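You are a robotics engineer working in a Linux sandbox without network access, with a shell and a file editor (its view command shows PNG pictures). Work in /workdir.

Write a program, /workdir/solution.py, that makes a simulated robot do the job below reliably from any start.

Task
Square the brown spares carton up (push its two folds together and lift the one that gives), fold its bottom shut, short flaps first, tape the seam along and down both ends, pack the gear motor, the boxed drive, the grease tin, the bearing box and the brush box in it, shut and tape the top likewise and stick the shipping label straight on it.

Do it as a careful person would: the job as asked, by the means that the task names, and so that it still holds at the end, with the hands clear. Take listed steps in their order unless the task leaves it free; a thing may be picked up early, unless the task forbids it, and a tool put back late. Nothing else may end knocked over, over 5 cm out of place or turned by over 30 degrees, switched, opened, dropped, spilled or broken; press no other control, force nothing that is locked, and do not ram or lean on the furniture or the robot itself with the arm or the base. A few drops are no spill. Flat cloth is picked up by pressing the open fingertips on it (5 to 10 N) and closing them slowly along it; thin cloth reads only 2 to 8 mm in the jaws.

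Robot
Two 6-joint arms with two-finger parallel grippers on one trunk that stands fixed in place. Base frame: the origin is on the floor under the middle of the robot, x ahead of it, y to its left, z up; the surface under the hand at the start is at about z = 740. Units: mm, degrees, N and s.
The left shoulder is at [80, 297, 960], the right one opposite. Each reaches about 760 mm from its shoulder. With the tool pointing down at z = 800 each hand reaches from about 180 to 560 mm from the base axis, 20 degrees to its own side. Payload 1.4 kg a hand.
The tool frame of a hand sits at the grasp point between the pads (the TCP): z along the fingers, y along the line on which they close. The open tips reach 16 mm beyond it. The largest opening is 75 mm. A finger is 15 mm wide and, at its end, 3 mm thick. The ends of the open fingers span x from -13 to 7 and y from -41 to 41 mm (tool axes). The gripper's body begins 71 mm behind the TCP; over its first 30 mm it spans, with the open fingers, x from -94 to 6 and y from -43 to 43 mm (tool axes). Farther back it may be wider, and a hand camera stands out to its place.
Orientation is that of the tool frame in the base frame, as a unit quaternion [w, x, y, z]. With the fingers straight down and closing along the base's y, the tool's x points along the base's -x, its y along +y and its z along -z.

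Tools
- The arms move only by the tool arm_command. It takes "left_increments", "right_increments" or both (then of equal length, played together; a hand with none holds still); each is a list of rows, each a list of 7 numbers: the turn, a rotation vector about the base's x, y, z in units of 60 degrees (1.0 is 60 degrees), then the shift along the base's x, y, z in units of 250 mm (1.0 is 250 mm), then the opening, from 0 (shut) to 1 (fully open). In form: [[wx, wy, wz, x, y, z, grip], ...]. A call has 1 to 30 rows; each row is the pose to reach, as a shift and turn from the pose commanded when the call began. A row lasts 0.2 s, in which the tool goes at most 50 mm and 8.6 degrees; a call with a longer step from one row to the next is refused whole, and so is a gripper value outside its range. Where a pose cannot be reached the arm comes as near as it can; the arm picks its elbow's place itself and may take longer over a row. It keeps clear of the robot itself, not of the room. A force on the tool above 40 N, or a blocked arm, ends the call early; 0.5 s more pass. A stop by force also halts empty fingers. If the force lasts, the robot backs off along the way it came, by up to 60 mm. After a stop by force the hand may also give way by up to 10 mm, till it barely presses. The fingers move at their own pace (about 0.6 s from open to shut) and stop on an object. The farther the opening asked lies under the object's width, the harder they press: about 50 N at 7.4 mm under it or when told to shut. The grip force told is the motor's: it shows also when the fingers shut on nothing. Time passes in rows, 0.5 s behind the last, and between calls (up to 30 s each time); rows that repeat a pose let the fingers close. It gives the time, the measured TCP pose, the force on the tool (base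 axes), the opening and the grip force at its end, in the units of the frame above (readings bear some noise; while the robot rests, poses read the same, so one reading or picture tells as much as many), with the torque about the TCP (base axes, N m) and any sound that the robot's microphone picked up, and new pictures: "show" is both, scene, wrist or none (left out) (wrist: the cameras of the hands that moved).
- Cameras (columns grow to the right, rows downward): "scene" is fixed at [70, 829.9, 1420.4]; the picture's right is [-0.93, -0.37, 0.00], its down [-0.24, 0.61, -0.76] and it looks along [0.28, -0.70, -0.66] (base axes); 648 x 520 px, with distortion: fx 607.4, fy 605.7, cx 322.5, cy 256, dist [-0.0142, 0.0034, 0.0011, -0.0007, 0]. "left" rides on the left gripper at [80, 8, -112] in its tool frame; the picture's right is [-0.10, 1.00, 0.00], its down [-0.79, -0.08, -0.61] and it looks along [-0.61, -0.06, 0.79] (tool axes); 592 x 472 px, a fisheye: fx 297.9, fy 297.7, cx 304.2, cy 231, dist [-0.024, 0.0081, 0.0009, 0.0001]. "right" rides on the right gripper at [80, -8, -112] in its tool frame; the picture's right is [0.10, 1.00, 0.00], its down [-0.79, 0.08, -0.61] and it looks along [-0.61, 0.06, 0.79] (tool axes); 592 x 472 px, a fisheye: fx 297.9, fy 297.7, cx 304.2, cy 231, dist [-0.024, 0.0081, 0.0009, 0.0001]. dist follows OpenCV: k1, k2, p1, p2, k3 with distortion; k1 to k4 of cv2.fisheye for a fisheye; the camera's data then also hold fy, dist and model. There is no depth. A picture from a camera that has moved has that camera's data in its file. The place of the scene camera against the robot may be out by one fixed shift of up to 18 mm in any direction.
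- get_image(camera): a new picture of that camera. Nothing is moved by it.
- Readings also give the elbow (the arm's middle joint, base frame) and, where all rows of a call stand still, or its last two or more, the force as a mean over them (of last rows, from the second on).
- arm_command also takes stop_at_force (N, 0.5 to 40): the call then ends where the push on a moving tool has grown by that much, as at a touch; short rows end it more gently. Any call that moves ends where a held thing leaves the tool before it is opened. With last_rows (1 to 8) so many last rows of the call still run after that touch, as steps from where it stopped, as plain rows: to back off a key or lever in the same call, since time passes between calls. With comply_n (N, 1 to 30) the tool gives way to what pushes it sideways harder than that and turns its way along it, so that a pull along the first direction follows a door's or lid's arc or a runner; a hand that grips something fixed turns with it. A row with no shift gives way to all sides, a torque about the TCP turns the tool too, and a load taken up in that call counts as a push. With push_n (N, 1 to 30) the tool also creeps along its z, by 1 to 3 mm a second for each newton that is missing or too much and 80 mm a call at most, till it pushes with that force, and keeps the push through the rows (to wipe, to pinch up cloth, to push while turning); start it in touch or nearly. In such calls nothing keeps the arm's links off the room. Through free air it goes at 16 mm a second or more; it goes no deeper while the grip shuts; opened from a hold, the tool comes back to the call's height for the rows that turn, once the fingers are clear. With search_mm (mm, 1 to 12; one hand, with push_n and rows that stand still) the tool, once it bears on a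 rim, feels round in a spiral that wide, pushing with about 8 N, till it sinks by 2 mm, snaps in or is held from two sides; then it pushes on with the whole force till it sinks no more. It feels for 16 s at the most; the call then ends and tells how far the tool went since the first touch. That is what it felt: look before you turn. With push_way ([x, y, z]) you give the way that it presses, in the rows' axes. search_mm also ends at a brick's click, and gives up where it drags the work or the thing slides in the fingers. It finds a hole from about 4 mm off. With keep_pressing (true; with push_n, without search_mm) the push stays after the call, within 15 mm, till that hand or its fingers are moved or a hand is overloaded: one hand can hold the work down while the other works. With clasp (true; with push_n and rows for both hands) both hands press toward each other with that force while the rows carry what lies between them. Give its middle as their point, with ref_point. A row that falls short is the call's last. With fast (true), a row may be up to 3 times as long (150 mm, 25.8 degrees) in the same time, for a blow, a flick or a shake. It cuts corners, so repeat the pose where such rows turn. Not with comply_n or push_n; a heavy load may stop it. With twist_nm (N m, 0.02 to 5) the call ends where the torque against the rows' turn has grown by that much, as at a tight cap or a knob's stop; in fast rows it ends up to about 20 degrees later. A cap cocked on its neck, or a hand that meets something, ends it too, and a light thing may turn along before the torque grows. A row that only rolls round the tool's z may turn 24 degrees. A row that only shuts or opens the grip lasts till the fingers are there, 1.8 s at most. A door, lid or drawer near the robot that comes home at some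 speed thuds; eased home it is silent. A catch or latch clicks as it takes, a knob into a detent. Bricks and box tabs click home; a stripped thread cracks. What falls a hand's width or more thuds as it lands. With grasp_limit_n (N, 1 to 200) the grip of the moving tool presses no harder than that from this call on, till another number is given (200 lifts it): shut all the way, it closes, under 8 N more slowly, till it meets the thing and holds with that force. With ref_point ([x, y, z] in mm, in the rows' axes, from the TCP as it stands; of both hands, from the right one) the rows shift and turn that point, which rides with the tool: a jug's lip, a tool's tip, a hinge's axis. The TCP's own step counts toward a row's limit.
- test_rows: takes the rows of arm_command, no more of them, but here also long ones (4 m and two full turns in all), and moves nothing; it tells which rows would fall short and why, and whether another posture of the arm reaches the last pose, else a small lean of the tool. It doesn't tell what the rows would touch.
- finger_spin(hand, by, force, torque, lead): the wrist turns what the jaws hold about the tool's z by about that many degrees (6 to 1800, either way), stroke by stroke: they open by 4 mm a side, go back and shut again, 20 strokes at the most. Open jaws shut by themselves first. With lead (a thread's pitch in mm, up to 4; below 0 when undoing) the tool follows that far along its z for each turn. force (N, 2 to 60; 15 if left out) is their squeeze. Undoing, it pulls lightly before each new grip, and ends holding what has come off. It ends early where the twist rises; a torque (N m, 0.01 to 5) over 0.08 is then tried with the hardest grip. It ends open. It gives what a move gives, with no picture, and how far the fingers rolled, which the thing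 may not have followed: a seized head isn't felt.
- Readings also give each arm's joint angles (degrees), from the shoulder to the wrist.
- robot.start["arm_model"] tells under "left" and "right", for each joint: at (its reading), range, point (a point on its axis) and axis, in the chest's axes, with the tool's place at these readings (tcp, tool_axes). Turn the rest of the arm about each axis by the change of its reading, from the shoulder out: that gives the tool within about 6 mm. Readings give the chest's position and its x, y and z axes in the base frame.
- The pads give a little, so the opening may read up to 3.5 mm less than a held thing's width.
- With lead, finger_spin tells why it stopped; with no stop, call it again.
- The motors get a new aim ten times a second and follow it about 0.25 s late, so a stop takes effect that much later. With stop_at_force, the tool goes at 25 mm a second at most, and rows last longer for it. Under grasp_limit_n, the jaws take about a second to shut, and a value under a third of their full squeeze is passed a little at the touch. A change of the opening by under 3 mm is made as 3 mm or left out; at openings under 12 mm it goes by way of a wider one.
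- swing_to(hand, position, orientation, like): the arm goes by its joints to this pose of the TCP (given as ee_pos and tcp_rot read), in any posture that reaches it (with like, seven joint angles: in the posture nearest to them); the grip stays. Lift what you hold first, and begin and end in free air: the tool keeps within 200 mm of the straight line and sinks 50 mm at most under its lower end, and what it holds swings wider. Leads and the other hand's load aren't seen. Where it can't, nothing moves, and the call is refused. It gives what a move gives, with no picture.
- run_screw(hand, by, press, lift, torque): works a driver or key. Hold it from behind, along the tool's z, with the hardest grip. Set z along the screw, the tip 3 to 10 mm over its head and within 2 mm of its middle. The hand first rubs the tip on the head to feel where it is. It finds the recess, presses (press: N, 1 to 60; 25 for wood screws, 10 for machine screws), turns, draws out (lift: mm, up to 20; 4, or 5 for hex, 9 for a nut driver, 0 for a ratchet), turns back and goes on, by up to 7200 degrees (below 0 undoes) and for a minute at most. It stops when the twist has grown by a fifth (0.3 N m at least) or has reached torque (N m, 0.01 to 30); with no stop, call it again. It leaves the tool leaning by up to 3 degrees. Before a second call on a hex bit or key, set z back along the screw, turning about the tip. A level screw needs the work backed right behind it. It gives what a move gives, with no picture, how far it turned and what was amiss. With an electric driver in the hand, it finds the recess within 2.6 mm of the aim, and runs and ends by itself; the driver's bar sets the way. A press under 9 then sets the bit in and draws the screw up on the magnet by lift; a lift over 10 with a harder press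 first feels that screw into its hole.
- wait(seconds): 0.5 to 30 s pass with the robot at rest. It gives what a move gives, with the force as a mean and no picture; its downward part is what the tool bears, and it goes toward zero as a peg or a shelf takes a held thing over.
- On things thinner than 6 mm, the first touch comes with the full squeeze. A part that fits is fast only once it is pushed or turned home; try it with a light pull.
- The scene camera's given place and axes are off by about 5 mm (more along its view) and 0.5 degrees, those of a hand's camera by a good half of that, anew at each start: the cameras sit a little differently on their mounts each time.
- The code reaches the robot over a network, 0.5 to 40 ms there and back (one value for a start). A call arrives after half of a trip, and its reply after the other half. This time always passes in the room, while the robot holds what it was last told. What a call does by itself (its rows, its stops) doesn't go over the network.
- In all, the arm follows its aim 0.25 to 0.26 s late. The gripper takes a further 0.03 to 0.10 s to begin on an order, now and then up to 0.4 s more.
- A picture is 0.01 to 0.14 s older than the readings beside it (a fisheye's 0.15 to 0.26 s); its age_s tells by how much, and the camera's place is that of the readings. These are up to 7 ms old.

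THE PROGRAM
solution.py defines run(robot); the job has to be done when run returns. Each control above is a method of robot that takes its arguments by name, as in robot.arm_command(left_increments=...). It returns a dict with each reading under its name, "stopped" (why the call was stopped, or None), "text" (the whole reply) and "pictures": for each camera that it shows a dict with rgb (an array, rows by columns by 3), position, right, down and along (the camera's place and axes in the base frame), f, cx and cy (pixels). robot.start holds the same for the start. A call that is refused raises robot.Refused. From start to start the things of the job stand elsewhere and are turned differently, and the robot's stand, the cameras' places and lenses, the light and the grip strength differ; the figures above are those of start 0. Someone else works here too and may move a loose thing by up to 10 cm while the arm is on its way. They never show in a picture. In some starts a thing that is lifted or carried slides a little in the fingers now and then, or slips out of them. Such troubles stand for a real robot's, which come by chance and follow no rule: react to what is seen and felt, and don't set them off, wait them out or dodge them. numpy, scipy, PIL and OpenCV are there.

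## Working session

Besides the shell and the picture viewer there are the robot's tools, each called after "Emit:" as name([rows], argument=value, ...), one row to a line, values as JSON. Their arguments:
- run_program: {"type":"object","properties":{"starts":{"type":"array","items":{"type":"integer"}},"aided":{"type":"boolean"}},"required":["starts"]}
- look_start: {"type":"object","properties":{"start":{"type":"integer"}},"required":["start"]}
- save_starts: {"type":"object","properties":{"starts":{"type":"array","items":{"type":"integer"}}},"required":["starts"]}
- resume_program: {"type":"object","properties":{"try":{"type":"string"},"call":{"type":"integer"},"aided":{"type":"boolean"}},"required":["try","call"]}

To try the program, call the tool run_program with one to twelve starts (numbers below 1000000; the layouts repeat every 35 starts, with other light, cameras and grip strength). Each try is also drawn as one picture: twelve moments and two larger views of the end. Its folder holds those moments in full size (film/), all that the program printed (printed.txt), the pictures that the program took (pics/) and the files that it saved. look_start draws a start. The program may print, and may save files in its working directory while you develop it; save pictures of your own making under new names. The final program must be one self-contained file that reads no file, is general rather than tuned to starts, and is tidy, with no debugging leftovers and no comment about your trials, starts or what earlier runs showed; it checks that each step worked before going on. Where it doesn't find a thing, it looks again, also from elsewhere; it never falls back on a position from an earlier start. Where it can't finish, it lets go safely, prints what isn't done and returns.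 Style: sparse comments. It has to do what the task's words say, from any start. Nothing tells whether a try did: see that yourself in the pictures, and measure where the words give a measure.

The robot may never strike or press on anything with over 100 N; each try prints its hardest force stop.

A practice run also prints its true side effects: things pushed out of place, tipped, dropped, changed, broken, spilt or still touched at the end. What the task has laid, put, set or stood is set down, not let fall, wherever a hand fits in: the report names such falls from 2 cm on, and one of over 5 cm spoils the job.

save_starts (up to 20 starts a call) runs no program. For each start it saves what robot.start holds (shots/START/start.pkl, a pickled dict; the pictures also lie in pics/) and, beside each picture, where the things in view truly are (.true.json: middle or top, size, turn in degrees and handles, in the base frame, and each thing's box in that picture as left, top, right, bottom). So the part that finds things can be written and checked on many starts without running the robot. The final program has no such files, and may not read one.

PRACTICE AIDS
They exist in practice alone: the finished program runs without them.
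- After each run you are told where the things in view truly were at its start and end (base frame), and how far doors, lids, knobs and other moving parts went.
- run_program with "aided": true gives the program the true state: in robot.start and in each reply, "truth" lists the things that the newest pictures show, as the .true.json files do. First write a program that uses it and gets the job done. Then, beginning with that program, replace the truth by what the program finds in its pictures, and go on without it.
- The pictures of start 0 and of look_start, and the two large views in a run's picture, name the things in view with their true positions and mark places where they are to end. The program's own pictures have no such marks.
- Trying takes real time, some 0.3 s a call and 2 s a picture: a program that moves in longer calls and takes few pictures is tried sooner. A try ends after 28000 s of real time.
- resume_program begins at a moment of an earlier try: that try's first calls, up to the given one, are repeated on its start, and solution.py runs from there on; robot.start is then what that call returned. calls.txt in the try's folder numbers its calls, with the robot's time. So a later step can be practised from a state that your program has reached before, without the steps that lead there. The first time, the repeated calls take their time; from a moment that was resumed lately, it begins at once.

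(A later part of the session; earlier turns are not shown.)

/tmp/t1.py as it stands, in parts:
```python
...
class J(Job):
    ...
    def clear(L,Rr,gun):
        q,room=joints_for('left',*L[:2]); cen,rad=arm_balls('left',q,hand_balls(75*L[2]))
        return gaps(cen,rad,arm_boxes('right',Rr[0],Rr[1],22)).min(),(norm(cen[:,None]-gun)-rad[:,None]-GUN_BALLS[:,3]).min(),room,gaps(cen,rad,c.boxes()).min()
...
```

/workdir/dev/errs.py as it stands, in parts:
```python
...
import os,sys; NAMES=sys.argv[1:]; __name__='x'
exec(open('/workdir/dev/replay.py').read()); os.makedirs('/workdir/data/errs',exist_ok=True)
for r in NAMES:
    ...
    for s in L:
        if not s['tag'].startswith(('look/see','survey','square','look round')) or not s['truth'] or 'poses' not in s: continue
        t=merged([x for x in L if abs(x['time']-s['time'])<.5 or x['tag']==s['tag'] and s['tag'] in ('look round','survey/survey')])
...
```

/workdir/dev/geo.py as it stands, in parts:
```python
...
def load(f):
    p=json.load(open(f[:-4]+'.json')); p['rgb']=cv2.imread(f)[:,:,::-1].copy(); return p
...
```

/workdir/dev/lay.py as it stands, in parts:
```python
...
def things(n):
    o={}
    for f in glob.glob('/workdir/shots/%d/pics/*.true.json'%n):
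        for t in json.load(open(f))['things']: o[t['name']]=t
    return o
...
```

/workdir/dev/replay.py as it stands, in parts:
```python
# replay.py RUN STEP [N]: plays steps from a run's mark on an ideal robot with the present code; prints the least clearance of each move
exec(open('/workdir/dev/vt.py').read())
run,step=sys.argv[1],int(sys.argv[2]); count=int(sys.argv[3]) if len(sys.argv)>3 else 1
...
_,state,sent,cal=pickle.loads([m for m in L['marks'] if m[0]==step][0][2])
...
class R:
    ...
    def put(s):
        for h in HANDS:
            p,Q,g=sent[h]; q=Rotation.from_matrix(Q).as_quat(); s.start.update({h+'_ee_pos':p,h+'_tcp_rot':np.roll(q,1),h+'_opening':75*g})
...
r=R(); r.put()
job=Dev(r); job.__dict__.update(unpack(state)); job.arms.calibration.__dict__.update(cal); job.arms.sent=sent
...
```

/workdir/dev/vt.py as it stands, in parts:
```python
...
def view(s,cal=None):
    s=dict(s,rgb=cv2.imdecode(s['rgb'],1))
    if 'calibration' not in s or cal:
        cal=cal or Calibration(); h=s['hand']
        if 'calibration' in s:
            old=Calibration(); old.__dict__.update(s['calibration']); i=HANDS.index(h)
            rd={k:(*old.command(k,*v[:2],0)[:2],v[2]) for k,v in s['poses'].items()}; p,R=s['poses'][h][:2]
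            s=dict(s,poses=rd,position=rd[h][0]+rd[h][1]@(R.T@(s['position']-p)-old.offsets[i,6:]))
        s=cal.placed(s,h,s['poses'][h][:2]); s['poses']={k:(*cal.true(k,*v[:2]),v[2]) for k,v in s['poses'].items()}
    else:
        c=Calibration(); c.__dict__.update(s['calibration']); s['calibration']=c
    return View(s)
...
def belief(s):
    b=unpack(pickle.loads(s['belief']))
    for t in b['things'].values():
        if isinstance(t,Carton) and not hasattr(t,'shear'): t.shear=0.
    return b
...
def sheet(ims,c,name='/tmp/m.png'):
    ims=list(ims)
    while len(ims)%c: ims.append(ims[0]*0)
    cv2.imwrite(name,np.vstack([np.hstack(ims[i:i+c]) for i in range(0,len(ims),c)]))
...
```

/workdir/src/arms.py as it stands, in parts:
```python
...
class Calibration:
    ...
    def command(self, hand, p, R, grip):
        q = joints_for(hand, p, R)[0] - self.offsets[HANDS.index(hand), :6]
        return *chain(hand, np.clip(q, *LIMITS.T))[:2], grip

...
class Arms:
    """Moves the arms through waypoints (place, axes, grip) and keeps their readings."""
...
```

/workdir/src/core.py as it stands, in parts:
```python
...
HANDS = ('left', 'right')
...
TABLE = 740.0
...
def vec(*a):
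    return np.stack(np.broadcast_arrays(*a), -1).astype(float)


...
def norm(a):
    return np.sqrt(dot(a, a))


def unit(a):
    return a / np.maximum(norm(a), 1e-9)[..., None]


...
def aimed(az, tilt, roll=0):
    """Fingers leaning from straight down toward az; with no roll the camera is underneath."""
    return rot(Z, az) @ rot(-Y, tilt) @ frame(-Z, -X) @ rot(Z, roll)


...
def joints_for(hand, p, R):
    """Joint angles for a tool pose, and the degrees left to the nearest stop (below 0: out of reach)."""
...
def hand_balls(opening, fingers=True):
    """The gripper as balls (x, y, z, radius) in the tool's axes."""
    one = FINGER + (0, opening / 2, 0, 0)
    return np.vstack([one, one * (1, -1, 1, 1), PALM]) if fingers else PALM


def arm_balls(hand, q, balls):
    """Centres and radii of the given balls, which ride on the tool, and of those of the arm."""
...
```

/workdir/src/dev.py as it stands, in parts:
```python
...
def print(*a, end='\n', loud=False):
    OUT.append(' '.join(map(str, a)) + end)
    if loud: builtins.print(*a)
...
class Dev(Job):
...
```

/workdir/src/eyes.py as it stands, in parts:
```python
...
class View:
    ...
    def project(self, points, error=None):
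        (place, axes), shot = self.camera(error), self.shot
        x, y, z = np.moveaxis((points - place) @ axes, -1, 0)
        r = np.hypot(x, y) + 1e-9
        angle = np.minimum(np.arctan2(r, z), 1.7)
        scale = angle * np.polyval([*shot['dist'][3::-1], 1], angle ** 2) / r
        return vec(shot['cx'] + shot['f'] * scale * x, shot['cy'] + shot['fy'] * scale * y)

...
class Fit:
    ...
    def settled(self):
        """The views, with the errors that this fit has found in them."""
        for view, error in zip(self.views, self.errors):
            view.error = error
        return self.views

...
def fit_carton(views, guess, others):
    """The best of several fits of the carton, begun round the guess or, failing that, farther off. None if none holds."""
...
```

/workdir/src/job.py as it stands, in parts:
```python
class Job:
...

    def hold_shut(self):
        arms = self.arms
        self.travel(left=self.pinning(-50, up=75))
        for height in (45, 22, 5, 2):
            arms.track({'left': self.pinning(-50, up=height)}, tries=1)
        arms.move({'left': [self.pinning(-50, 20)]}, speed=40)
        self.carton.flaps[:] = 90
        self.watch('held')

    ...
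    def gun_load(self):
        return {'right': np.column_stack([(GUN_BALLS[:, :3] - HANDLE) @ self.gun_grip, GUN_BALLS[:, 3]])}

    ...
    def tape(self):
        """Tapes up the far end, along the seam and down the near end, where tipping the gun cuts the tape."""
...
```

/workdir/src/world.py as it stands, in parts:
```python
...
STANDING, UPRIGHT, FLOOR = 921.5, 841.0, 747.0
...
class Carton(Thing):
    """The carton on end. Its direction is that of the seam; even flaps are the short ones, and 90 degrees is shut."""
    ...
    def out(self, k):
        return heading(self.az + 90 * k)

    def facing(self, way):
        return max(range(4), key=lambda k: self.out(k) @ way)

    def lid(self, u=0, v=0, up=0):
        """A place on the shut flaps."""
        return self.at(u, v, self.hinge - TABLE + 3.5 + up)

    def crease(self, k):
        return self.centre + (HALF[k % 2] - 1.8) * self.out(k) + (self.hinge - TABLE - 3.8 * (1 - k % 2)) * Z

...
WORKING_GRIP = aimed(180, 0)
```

View /tmp/m.png

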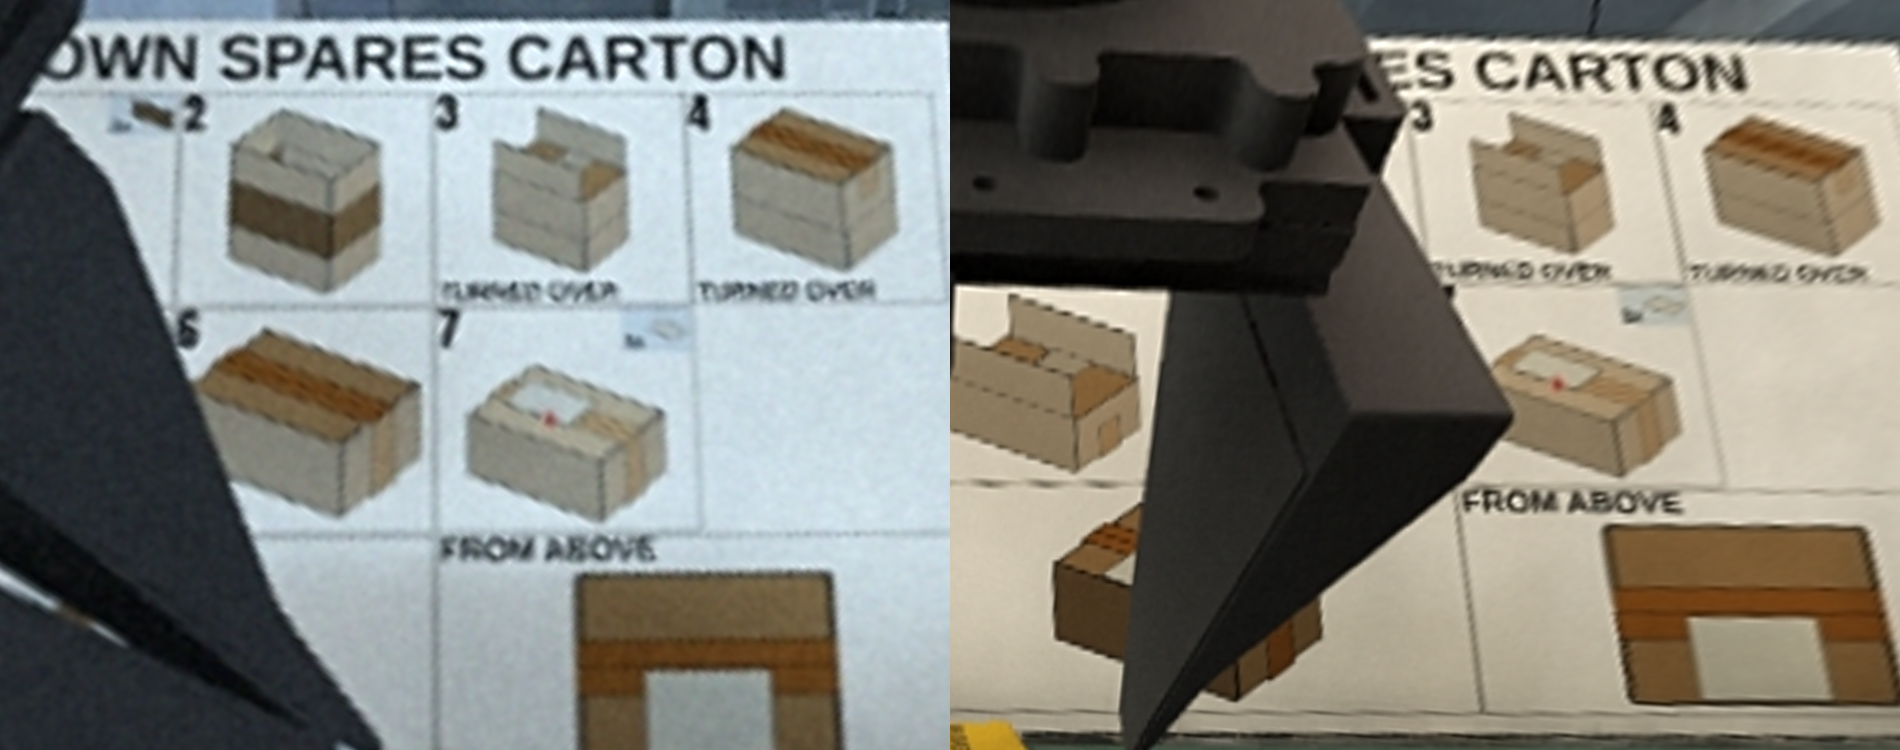

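```bash
cd /workdir; cat > dev/legs.py <<'E'
# legs.py RUNGLOB: rectified end walls after the bottom and the top taping, and the top with the label
exec(open('/workdir/dev/vt.py').read())
rows=[]
for d in sorted(sum((glob.glob('/workdir/runs/%s/log.pkl'%a) for a in sys.argv[1:]),[])):
    L=pickle.load(open(d,'rb')); M={m[0]:m[1] for m in L['marks']}
    if 22 not in M: continue
    ims=[]
    for lo,hi,what in ((M[7],M[8],'near'),(M[10]-9,M[11],'left'),(M[10]-9,M[11],'right'),(M[19],M[20],'near'),(M[20],M[21],'top')):
        best=None
        for s in L['shots']:
            if lo<s['time']<=hi+.1 and s['tag'].startswith('look/see'):
                c=belief(s)['things']['carton']
                if c.name!='carton': continue
                k=c.facing({'near':-X,'left':Y,'right':-Y,'top':X}[what]); v=view(s); n=Z if what=='top' else c.out(k); mid=c.lid() if what=='top' else c.crease(k)-50*Z
                sc=unit(s['position']-mid)@n+s['time']*1e-4
                if best is None or sc>best[0]: best=sc,v,c,k,s
        _,v,c,k,s=best; c=copy(c)
        if what in('near','top'): c.flaps=c.flaps*0+90
        f=fit_carton([v],c,[])
        if f: f.settled(); c=f.thing
        a,e=np.meshgrid(np.arange(-130,130,1.),np.arange(-10,170,1.))
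        P=c.lid(a,80-e) if what=='top' else c.centre+118.5*c.out(k)+a[...,None]*c.out(k+1)+(c.hinge-TABLE+3.5-e[...,None])*Z
        im=np.ascontiguousarray(np.uint8(cv2.remap(v.shot['rgb'],np.float32(v.project(P)),None,cv2.INTER_CUBIC))[...,::-1])
        im=np.uint8(np.clip(im*150./np.percentile(im[20:100,60:200],80),0,255))
        if what!='top':
            for y in (0,25,50,75,100): cv2.line(im,(20,10+y),(44,10+y),(255,255,0),1)
        cv2.putText(im,d.split('/')[-2][4:]+' '+what,(2,176),0,.4,(0,255,255),1); ims.append(im)
    rows+=ims
sheet(rows,5)
E
python3 dev/legs.py '108_*'; grep -h "    label" runs/108_*/log.txt
```

```text
    fit carton 0.84;    fit carton 0.92;    fit carton 0.96;    fit carton 0.85;    fit carton 0.86;    fit carton 0.92;    fit carton 0.97;    fit carton 0.98;    fit carton 0.77;    fit carton 0.87;    fit carton 0.88;    fit carton 0.98;    fit carton 0.97;    fit carton 0.79;    fit carton 0.85;    fit carton 0.86;    fit carton 0.98;    fit carton 0.95;    fit carton 0.77;    fit carton 0.85;    fit carton 0.91;    fit carton 0.97;    fit carton 0.97;    fit carton 0.80;    fit carton 0.87;    fit carton 0.87;    fit carton 0.95;    fit carton 0.97;    fit carton 0.86;    fit carton 0.91;    fit carton 0.89;    fit carton 0.90;    fit carton 0.99;    fit carton 0.75;    fit carton 0.79;    label [ 21.   23.1 186. ] 0.5519691152487809 [883.0, 969.0]
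    label [  5.8  31.6 105. ] 0.624613428406132 [844.0, 845.0]
    label [ 18.3  31.4 188. ] -0.20650337178910405 [882.0, 973.0]
    label [  4.5  28.1 105. ] -1.0973321382008692 [844.0, 845.0]
    label [ 17.9  28.5 187. ] 0.9926919817992967 [880.0, 974.0]
    label [  4.6  26.4 105. ] -0.06139787701979316 [844.0, 845.0]
    label [ 19.8  31.9 191. ] -0.5481884175086975 [886.0, 976.0]
    label [ -2.6  25.7 105. ] 0.4518115824913167 [844.0, 846.0]
    label [ 21.9  26.2 178. ] 0.262392616301387 [871.0, 964.0]
    label [  6.1  18.7 106. ] -0.8644245484012387 [844.0, 847.0]
    label [ 24.3  32.6 192. ] 0.4705615299240655 [888.0, 976.0]
    label [  4.9  38.5 105. ] 1.398928683733569 [844.0, 845.0]
    label [ 28.2  30.6 190. ] 0.3540560974890923 [887.0, 974.0]
    label [  7.6  29.8 105. ] 0.35405609748908873 [844.0, 845.0]
```

View /tmp/m.png

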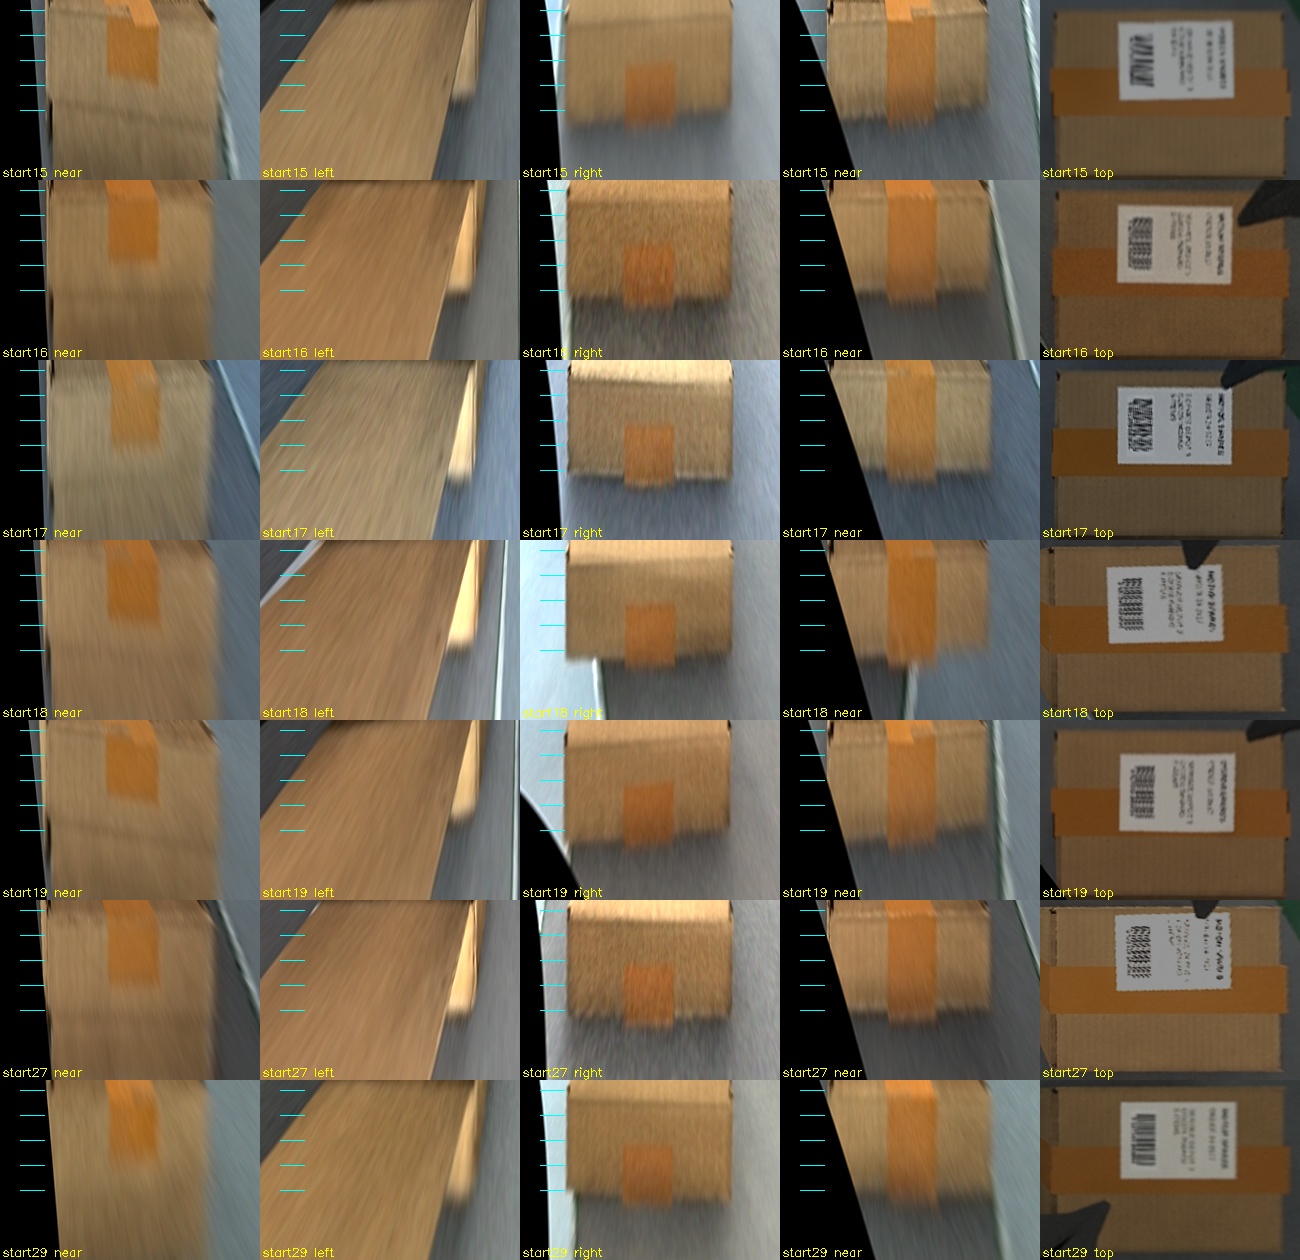

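```bash
cd /workdir/runs; sed -n '/^\[12\]/,/^\[16\]/p' 108_start16/log.txt | grep -v "fit carton\|plan" | cut -c1-160; echo; sed -n '/^\[14\]/,$p' 108_start25/log.txt | grep "trail" ; sed -n '/^\[19\]/,/^\[20\]/p' 108_start17/log.txt | cut -c1-170 | head -16;  sed -n '/^\[11\]/,/^\[12\]/p' 108_start17/log.txt | cut -c1-170 | head -8
```

```text
[12] pack the boxed drive t=446
  spot moved [5. 4.] 0 boxe(-2,6,0)
  trail [ 1.3 -0.6 -1.1] [-1.4  1.2 -2.3]
  spot moved [ 1. -1.] 0 boxe(-1,5,0)
  trail [ 1.3 -0.6 -1.1] [-0.9  0.7 -2.5]
   >> 461 stopped in row 6 (left hand): the held thing left the tool; the commanded pose is now the measured one
AGAIN t=461 pack the boxed drive stopped in row 6 (left hand): the held thing left the tool; the commanded pose is now the measured one ['placed:1866', 'pack:18
  down [ 2.2  0.7 21.5]
  spot moved [ 0. 10.] 5 boxe(-1,9,0)
  spot moved [-1. -5.] 0 boxe(-2,5,0)
  trail [ 2.1 -0.5  0.7] [-1.6 -1.2 -1.4]
  spot moved [ 2. -1.] 0 boxe(-1,4,-1)
  trail [ 2.1 -0.5  0.7] [-1.4 -0.9 -2.1]
  lifted 49.3 [-0.7 -0.2 -5.6]
  down [-2.3 -0.2 -1.5]
[13] pack the grease tin t=510
    find grease tin 0.96 0.16 0.00;  spot moved [12. -9.] 0 grea(4,-8,0)
  trail [-2.2 -0.5 -3. ] [-0.7  0.4 -2.5]
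    find grease tin 0.96 0.15 0.00;  spot moved [1. 9.] 0 grea(5,1,0)
  trail [-2.2 -0.5 -3. ] [-3.2  1.9 -4. ]
  lifted 48.7 [ 1.  -0.3 -6.1]
  down [ 4.9  1.4 11. ]
[14] pack the bearing box t=546
  spot moved [6. 8.] 1 bear(-2,9,1)
  trail [-0.5  0.8 -1.4] [-0.7 -1.2 -2.4]
  spot moved [ 2. -5.] -1 bear(1,4,-1)
  trail [-0.5  0.8 -1.4] [ 1.5 -0.8 -0.6]
  lifted 41.8 [-1.6 -1.5 -4.4]
  down [ 0.6 -3.4  4.4]
[15] pack the brush box t=578
  relay 4.7 [330.   25.3   0.1]
  spot moved [10. -1.] -5 brus(2,-2,1)
  trail [-0.4 -0.5 -2.5] [ 1.5  1.4 -0.7]
    find brush box 0.77 0.27 0.95;  spot moved [6. 6.] -1 brus(8,4,0)
  trail [-0.4 -0.5 -2.5] [ 0.4  1.  -1.9]
  lifted 54.9 [-2.1  0.  -9.4]
  down [-0.4 -0.6 -0.3]
  spot moved [-6. -3.] -1 brus(1,5,0)
  trail [1.1 0.4 0. ] [-0.7 -1.  -1. ]
  spot moved [0. 0.] 0 brus(1,5,0)
  trail [1.1 0.4 0. ] [-1.2 -0.6 -1.5]
  lifted 35.2 [-1.8 -0.7 -3.9]
  down [ 5.1  3.9 19.6]
[16] fold the short top flaps t=634

  trail [-0.3 -1.4 -1.9] [-0.4 -3.2 -7.4]
[19] tape the top t=726
  spot moved [-3. -8.] -1 tape(7,0,0)
  ~ gripped gun in hand: centre [-5.   5.1 -1.1] handle [-5.3  7.1 -0.9] 21.7 54.9
  ~ held c[403. -31. 792.] az-37 tip180 lean0 w[90.4] bb=90 bt=90 ft=90 lt=90 rb=89 rt=90 l[ 64. -60.  58.] r[ -6.  -2. -13.]
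    roller 0.00;AGAIN t=751 tape the top the roller is not to be seen ['tape:1474', 'roller_miss:2012', 'roller_miss:1442']
    find tape gun 0.92 0.28 0.38;  spot moved [27. 12.] -2 tape(10,10,2)
    fit carton 0.96;  seen moved [-3.  1.] 0 cart(3,15,2) sh-0 [90. 44. 87. 48.] | c[403. -30. 792.] az-37 tip180 lean-0 w[90.4] bb=90 bt=47 ft=42 lt=87 rb=89 rt=86
  spot moved [ -7. -10.] 0 tape(3,0,2)
  spot moved [10.  5.] -1 tape(13,5,1)
  ~ gripped gun in hand: centre [-12.9   4.6   1.9] handle [-13.6   5.8   2. ] 21.7 55.2
  ~ held c[403. -30. 792.] az-37 tip180 lean-0 w[90.4] bb=90 bt=90 ft=90 lt=90 rb=89 rt=90 l[ 63. -60.  57.] r[ -8.   0. -18.]
    roller 0.83;  aim [ 0.  4. -3.] true [-8.1 -1.3 -2.5]
  [160 -40   0] [158.7   0.9 -39.4] [ 2.9  0.  -4. ]
  [131.5 -40.    0.   -6. ] [131.5  -3.1 -43.5] [ 2.9  0.  -4. ]
  [131.5 -40.    0.   -8. ] [128.6  -3.2 -43.3] [ 2.9  0.  -4. ]
  ~ wall c[402. -30. 792.] az-37 tip180 lean0 w[90.4] bt=90 ft=90 lt=90 rt=90 l[ 63. -59.  57.] r[ 42. -35.   4.]
[11] pack the gear motor t=418
  plan right -3.1 [ 17.1  29.1  11.    6.3 960. ] [-6.3  0.1 -6.   2.7  5.8 -0.1 -9.  -0.1  0.4 32.4 11.1  0. ]
  spot moved [ 2. -1.] 0 gear(2,-6,2)
  trail [-1.5 -3.7 -1.4] [-0.9  0.2 -3.6]
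  spot moved [ 11. -79.] 4 gear(10,-3,4)
AGAIN t=427 pack the gear motor the gear motor has moved ['placed:1866', 'pack:1808', 'carry:1786']
  plan right -6.2 [  6.   27.3  11.   11.4 960. ] [ 13.6   0.7  -6.5   5.4   2.9 -12.1  -9.2  -0.1   0.1  14.4  10.4   1.4]
  spot moved [-5.  1.] -2 gear(5,-2,3)
```

```bash
cd /workdir; cat > dev/tapescan.py <<'E'
# least joint room and arm-to-arm gap of the taping moves, over the carton's places
import sys; sys.argv=['','108_start27','19','0']
exec(open('/workdir/dev/replay.py').read())
REC=[]
def move(self,ways,speed=120,turn=35,hold=0,**o):
    rows=self.rows(ways,speed,turn); fr=sys._getframe(1)
    while fr.f_code.co_name not in('tape','<module>','hold_shut'): fr=fr.f_back
    n=len(next(iter(rows.values()))); B={}
    for h in HANDS:
        rr=rows.get(h,[self.sent[h]]*n); P,Q=(np.array([a[i] for a in rr]) for i in (0,1)); q,room=joints_for(h,P,Q)
        balls=hand_balls(75*rr[-1][2]); C,rad=arm_balls(h,q,np.vstack([balls,job.gun_load()['right']]) if h=='right' else balls); B[h]=C,rad
        if h in ways: REC.append(('joint '+h,min(joints_for(h,w[0],w[1])[1] for w in ways[h]),fr.f_lineno))
        sent[h]=self.sent[h]=rr[-1]
    (a,ra),(b,rb)=B.values(); REC.append(('gap',(norm(a[:,:,None]-b[:,None])-ra[:,None]-rb).min(),fr.f_lineno))
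    r.put(); self.read.update(r.start)
Arms.move=move
def travel(s,skip=(),loads=None,**goals):
    for h,g in goals.items(): sent[h]=s.arms.sent[h]=s.arms.calibration.command(h,*g)
    r.put(); s.arms.read.update(r.start)
Dev.travel=travel; Dev.note=lambda *a:0; Dev.gun_ready=lambda s:True; Dev.put_gun=lambda s,p:0; Dev.see_carton=lambda s:0
def take(s,g): s.gun_grip=g; travel(s,right=(vec(300,-350,1000),aimed(0,20),0))
Dev.take_gun=take; job.arms.calibration.offsets*=0
job.gun_grip=WORKING_GRIP
for hinge in (STANDING,UPRIGHT):
  for x,y in ((405,-40),(405,0),(405,40),(455,0),(455,70)):
    print(hinge,x,y,end=': ')
    for az in range(-44,1,6):
        REC.clear(); job.things['carton']=Carton((x,y),az,hinge,(90,50,90,50)); job.tape()
        m={k:min(v[1] for v in REC if v[0]==k) for k in('joint left','joint right','gap')}
        print('%d(%d %d %d)'%(az,*m.values()),end=' ')
    print()
E
python3 dev/tapescan.py
```

```text
921.5 405 -40: -44(-9 12 -36) -38(11 6 -21) -32(19 0 -25) -26(25 -6 -26) -20(28 -11 -22) -14(27 -22 -27) -8(25 -36 -31) -2(23 -61 -29) 
921.5 405 0: -44(-7 17 -47) -38(12 12 -31) -32(20 6 -24) -26(26 0 -26) -20(31 -7 -24) -14(32 -12 -24) -8(30 -21 -29) -2(28 -35 -31) 
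921.5 405 40: -44(-11 23 -49) -38(10 17 -56) -32(19 11 -22) -26(25 5 -26) -20(31 -1 -26) -14(35 -9 -22) -8(35 -12 -27) -2(33 -21 -30) 
921.5 455 0: -44(-42 17 -40) -38(-21 11 -41) -32(4 4 -21) -26(15 -2 -27) -20(22 -5 -28) -14(26 -12 -24) -8(25 -21 -26) -2(23 -32 -30) 
921.5 455 70: -44(-49 27 -50) -38(-25 21 -49) -32(1 14 -52) -26(14 8 -26) -20(21 1 -27) -14(27 -10 -28) -8(32 -27 -24) -2(31 -45 -14) 
841.0 405 -40: -44(14 -3 -20) -38(22 -10 -20) -32(28 -15 -26) -26(33 -25 -29) -20(36 -33 -24) -14(35 -47 -24) -8(33 -61 -31) -2(31 -76 -32) 
841.0 405 0: -44(15 4 -21) -38(22 -2 -18) -32(28 -9 -23) -26(34 -14 -28) -20(34 -24 -27) -14(32 -34 -22) -8(31 -44 -27) -2(31 -58 -31) 
841.0 405 40: -44(15 11 -35) -38(22 4 -21) -32(28 -2 -18) -26(33 -8 -25) -20(31 -14 -28) -14(28 -23 -24) -8(27 -32 -25) -2(26 -41 -29) 
841.0 455 0: -44(-16 4 -26) -38(7 -2 -22) -32(18 -8 -19) -26(24 -14 -26) -20(30 -23 -29) -14(34 -32 -26) -8(33 -40 -22) -2(32 -57 -29) 
841.0 455 70: -44(-17 17 -42) -38(6 10 -37) -32(17 2 -23) -26(24 -4 -19) -20(29 -8 -25) -14(35 -15 -28) -8(33 -23 -26) -2(31 -32 -24) 
```

```bash
cd /workdir/src; cat ../dev/sub.py; grep -n "SIZES\[" *.py | cut -c1-170
```

```text
def sub(f,*pairs):
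    f='/workdir/src/'+f; s=open(f).read()
    for a,b in pairs:
        assert s.count(a)==1,(f,s.count(a),a)
        s=s.replace(a,b)
    open(f,'w').write(s)
def span(f,start,end,new):
    f='/workdir/src/'+f; s=open(f).read(); assert s.count(start)==1,(s.count(start),start)
    a=s.index(start); b=s.index(end,a) if end else len(s)
    open(f,'w').write(s[:a]+new+s[b:])
job.py:92:        target = c.lid() if c.name == 'carton' else c.at(-35, 0, .7 * SIZES[c.name][2])
job.py:151:            clear = (np.abs(passing) - vec(*SIZES[flat.name]) / 2)[..., :2].max(-1).min(-1)
job.py:749:        return heading(turn) * np.asarray(offset)[..., None] + max(8, SIZES[thing.name][2] - 18) * Z - TIP * R[..., 2], R
job.py:753:        length, width, _ = SIZES[thing.name]
job.py:767:        c, (length, width, tall) = self.carton, SIZES[thing.name]
job.py:827:            free = gaps(spot + 20 * Z, SIZES[thing.name][0] / 2, boxes)
job.py:839:        wide, size = min(1, (plan['span'] + 22) / 75), vec(*SIZES[name])
world.py:42:        size = vec(*SIZES[self.name])
world.py:104:        length, _, height = SIZES[self.name]
```

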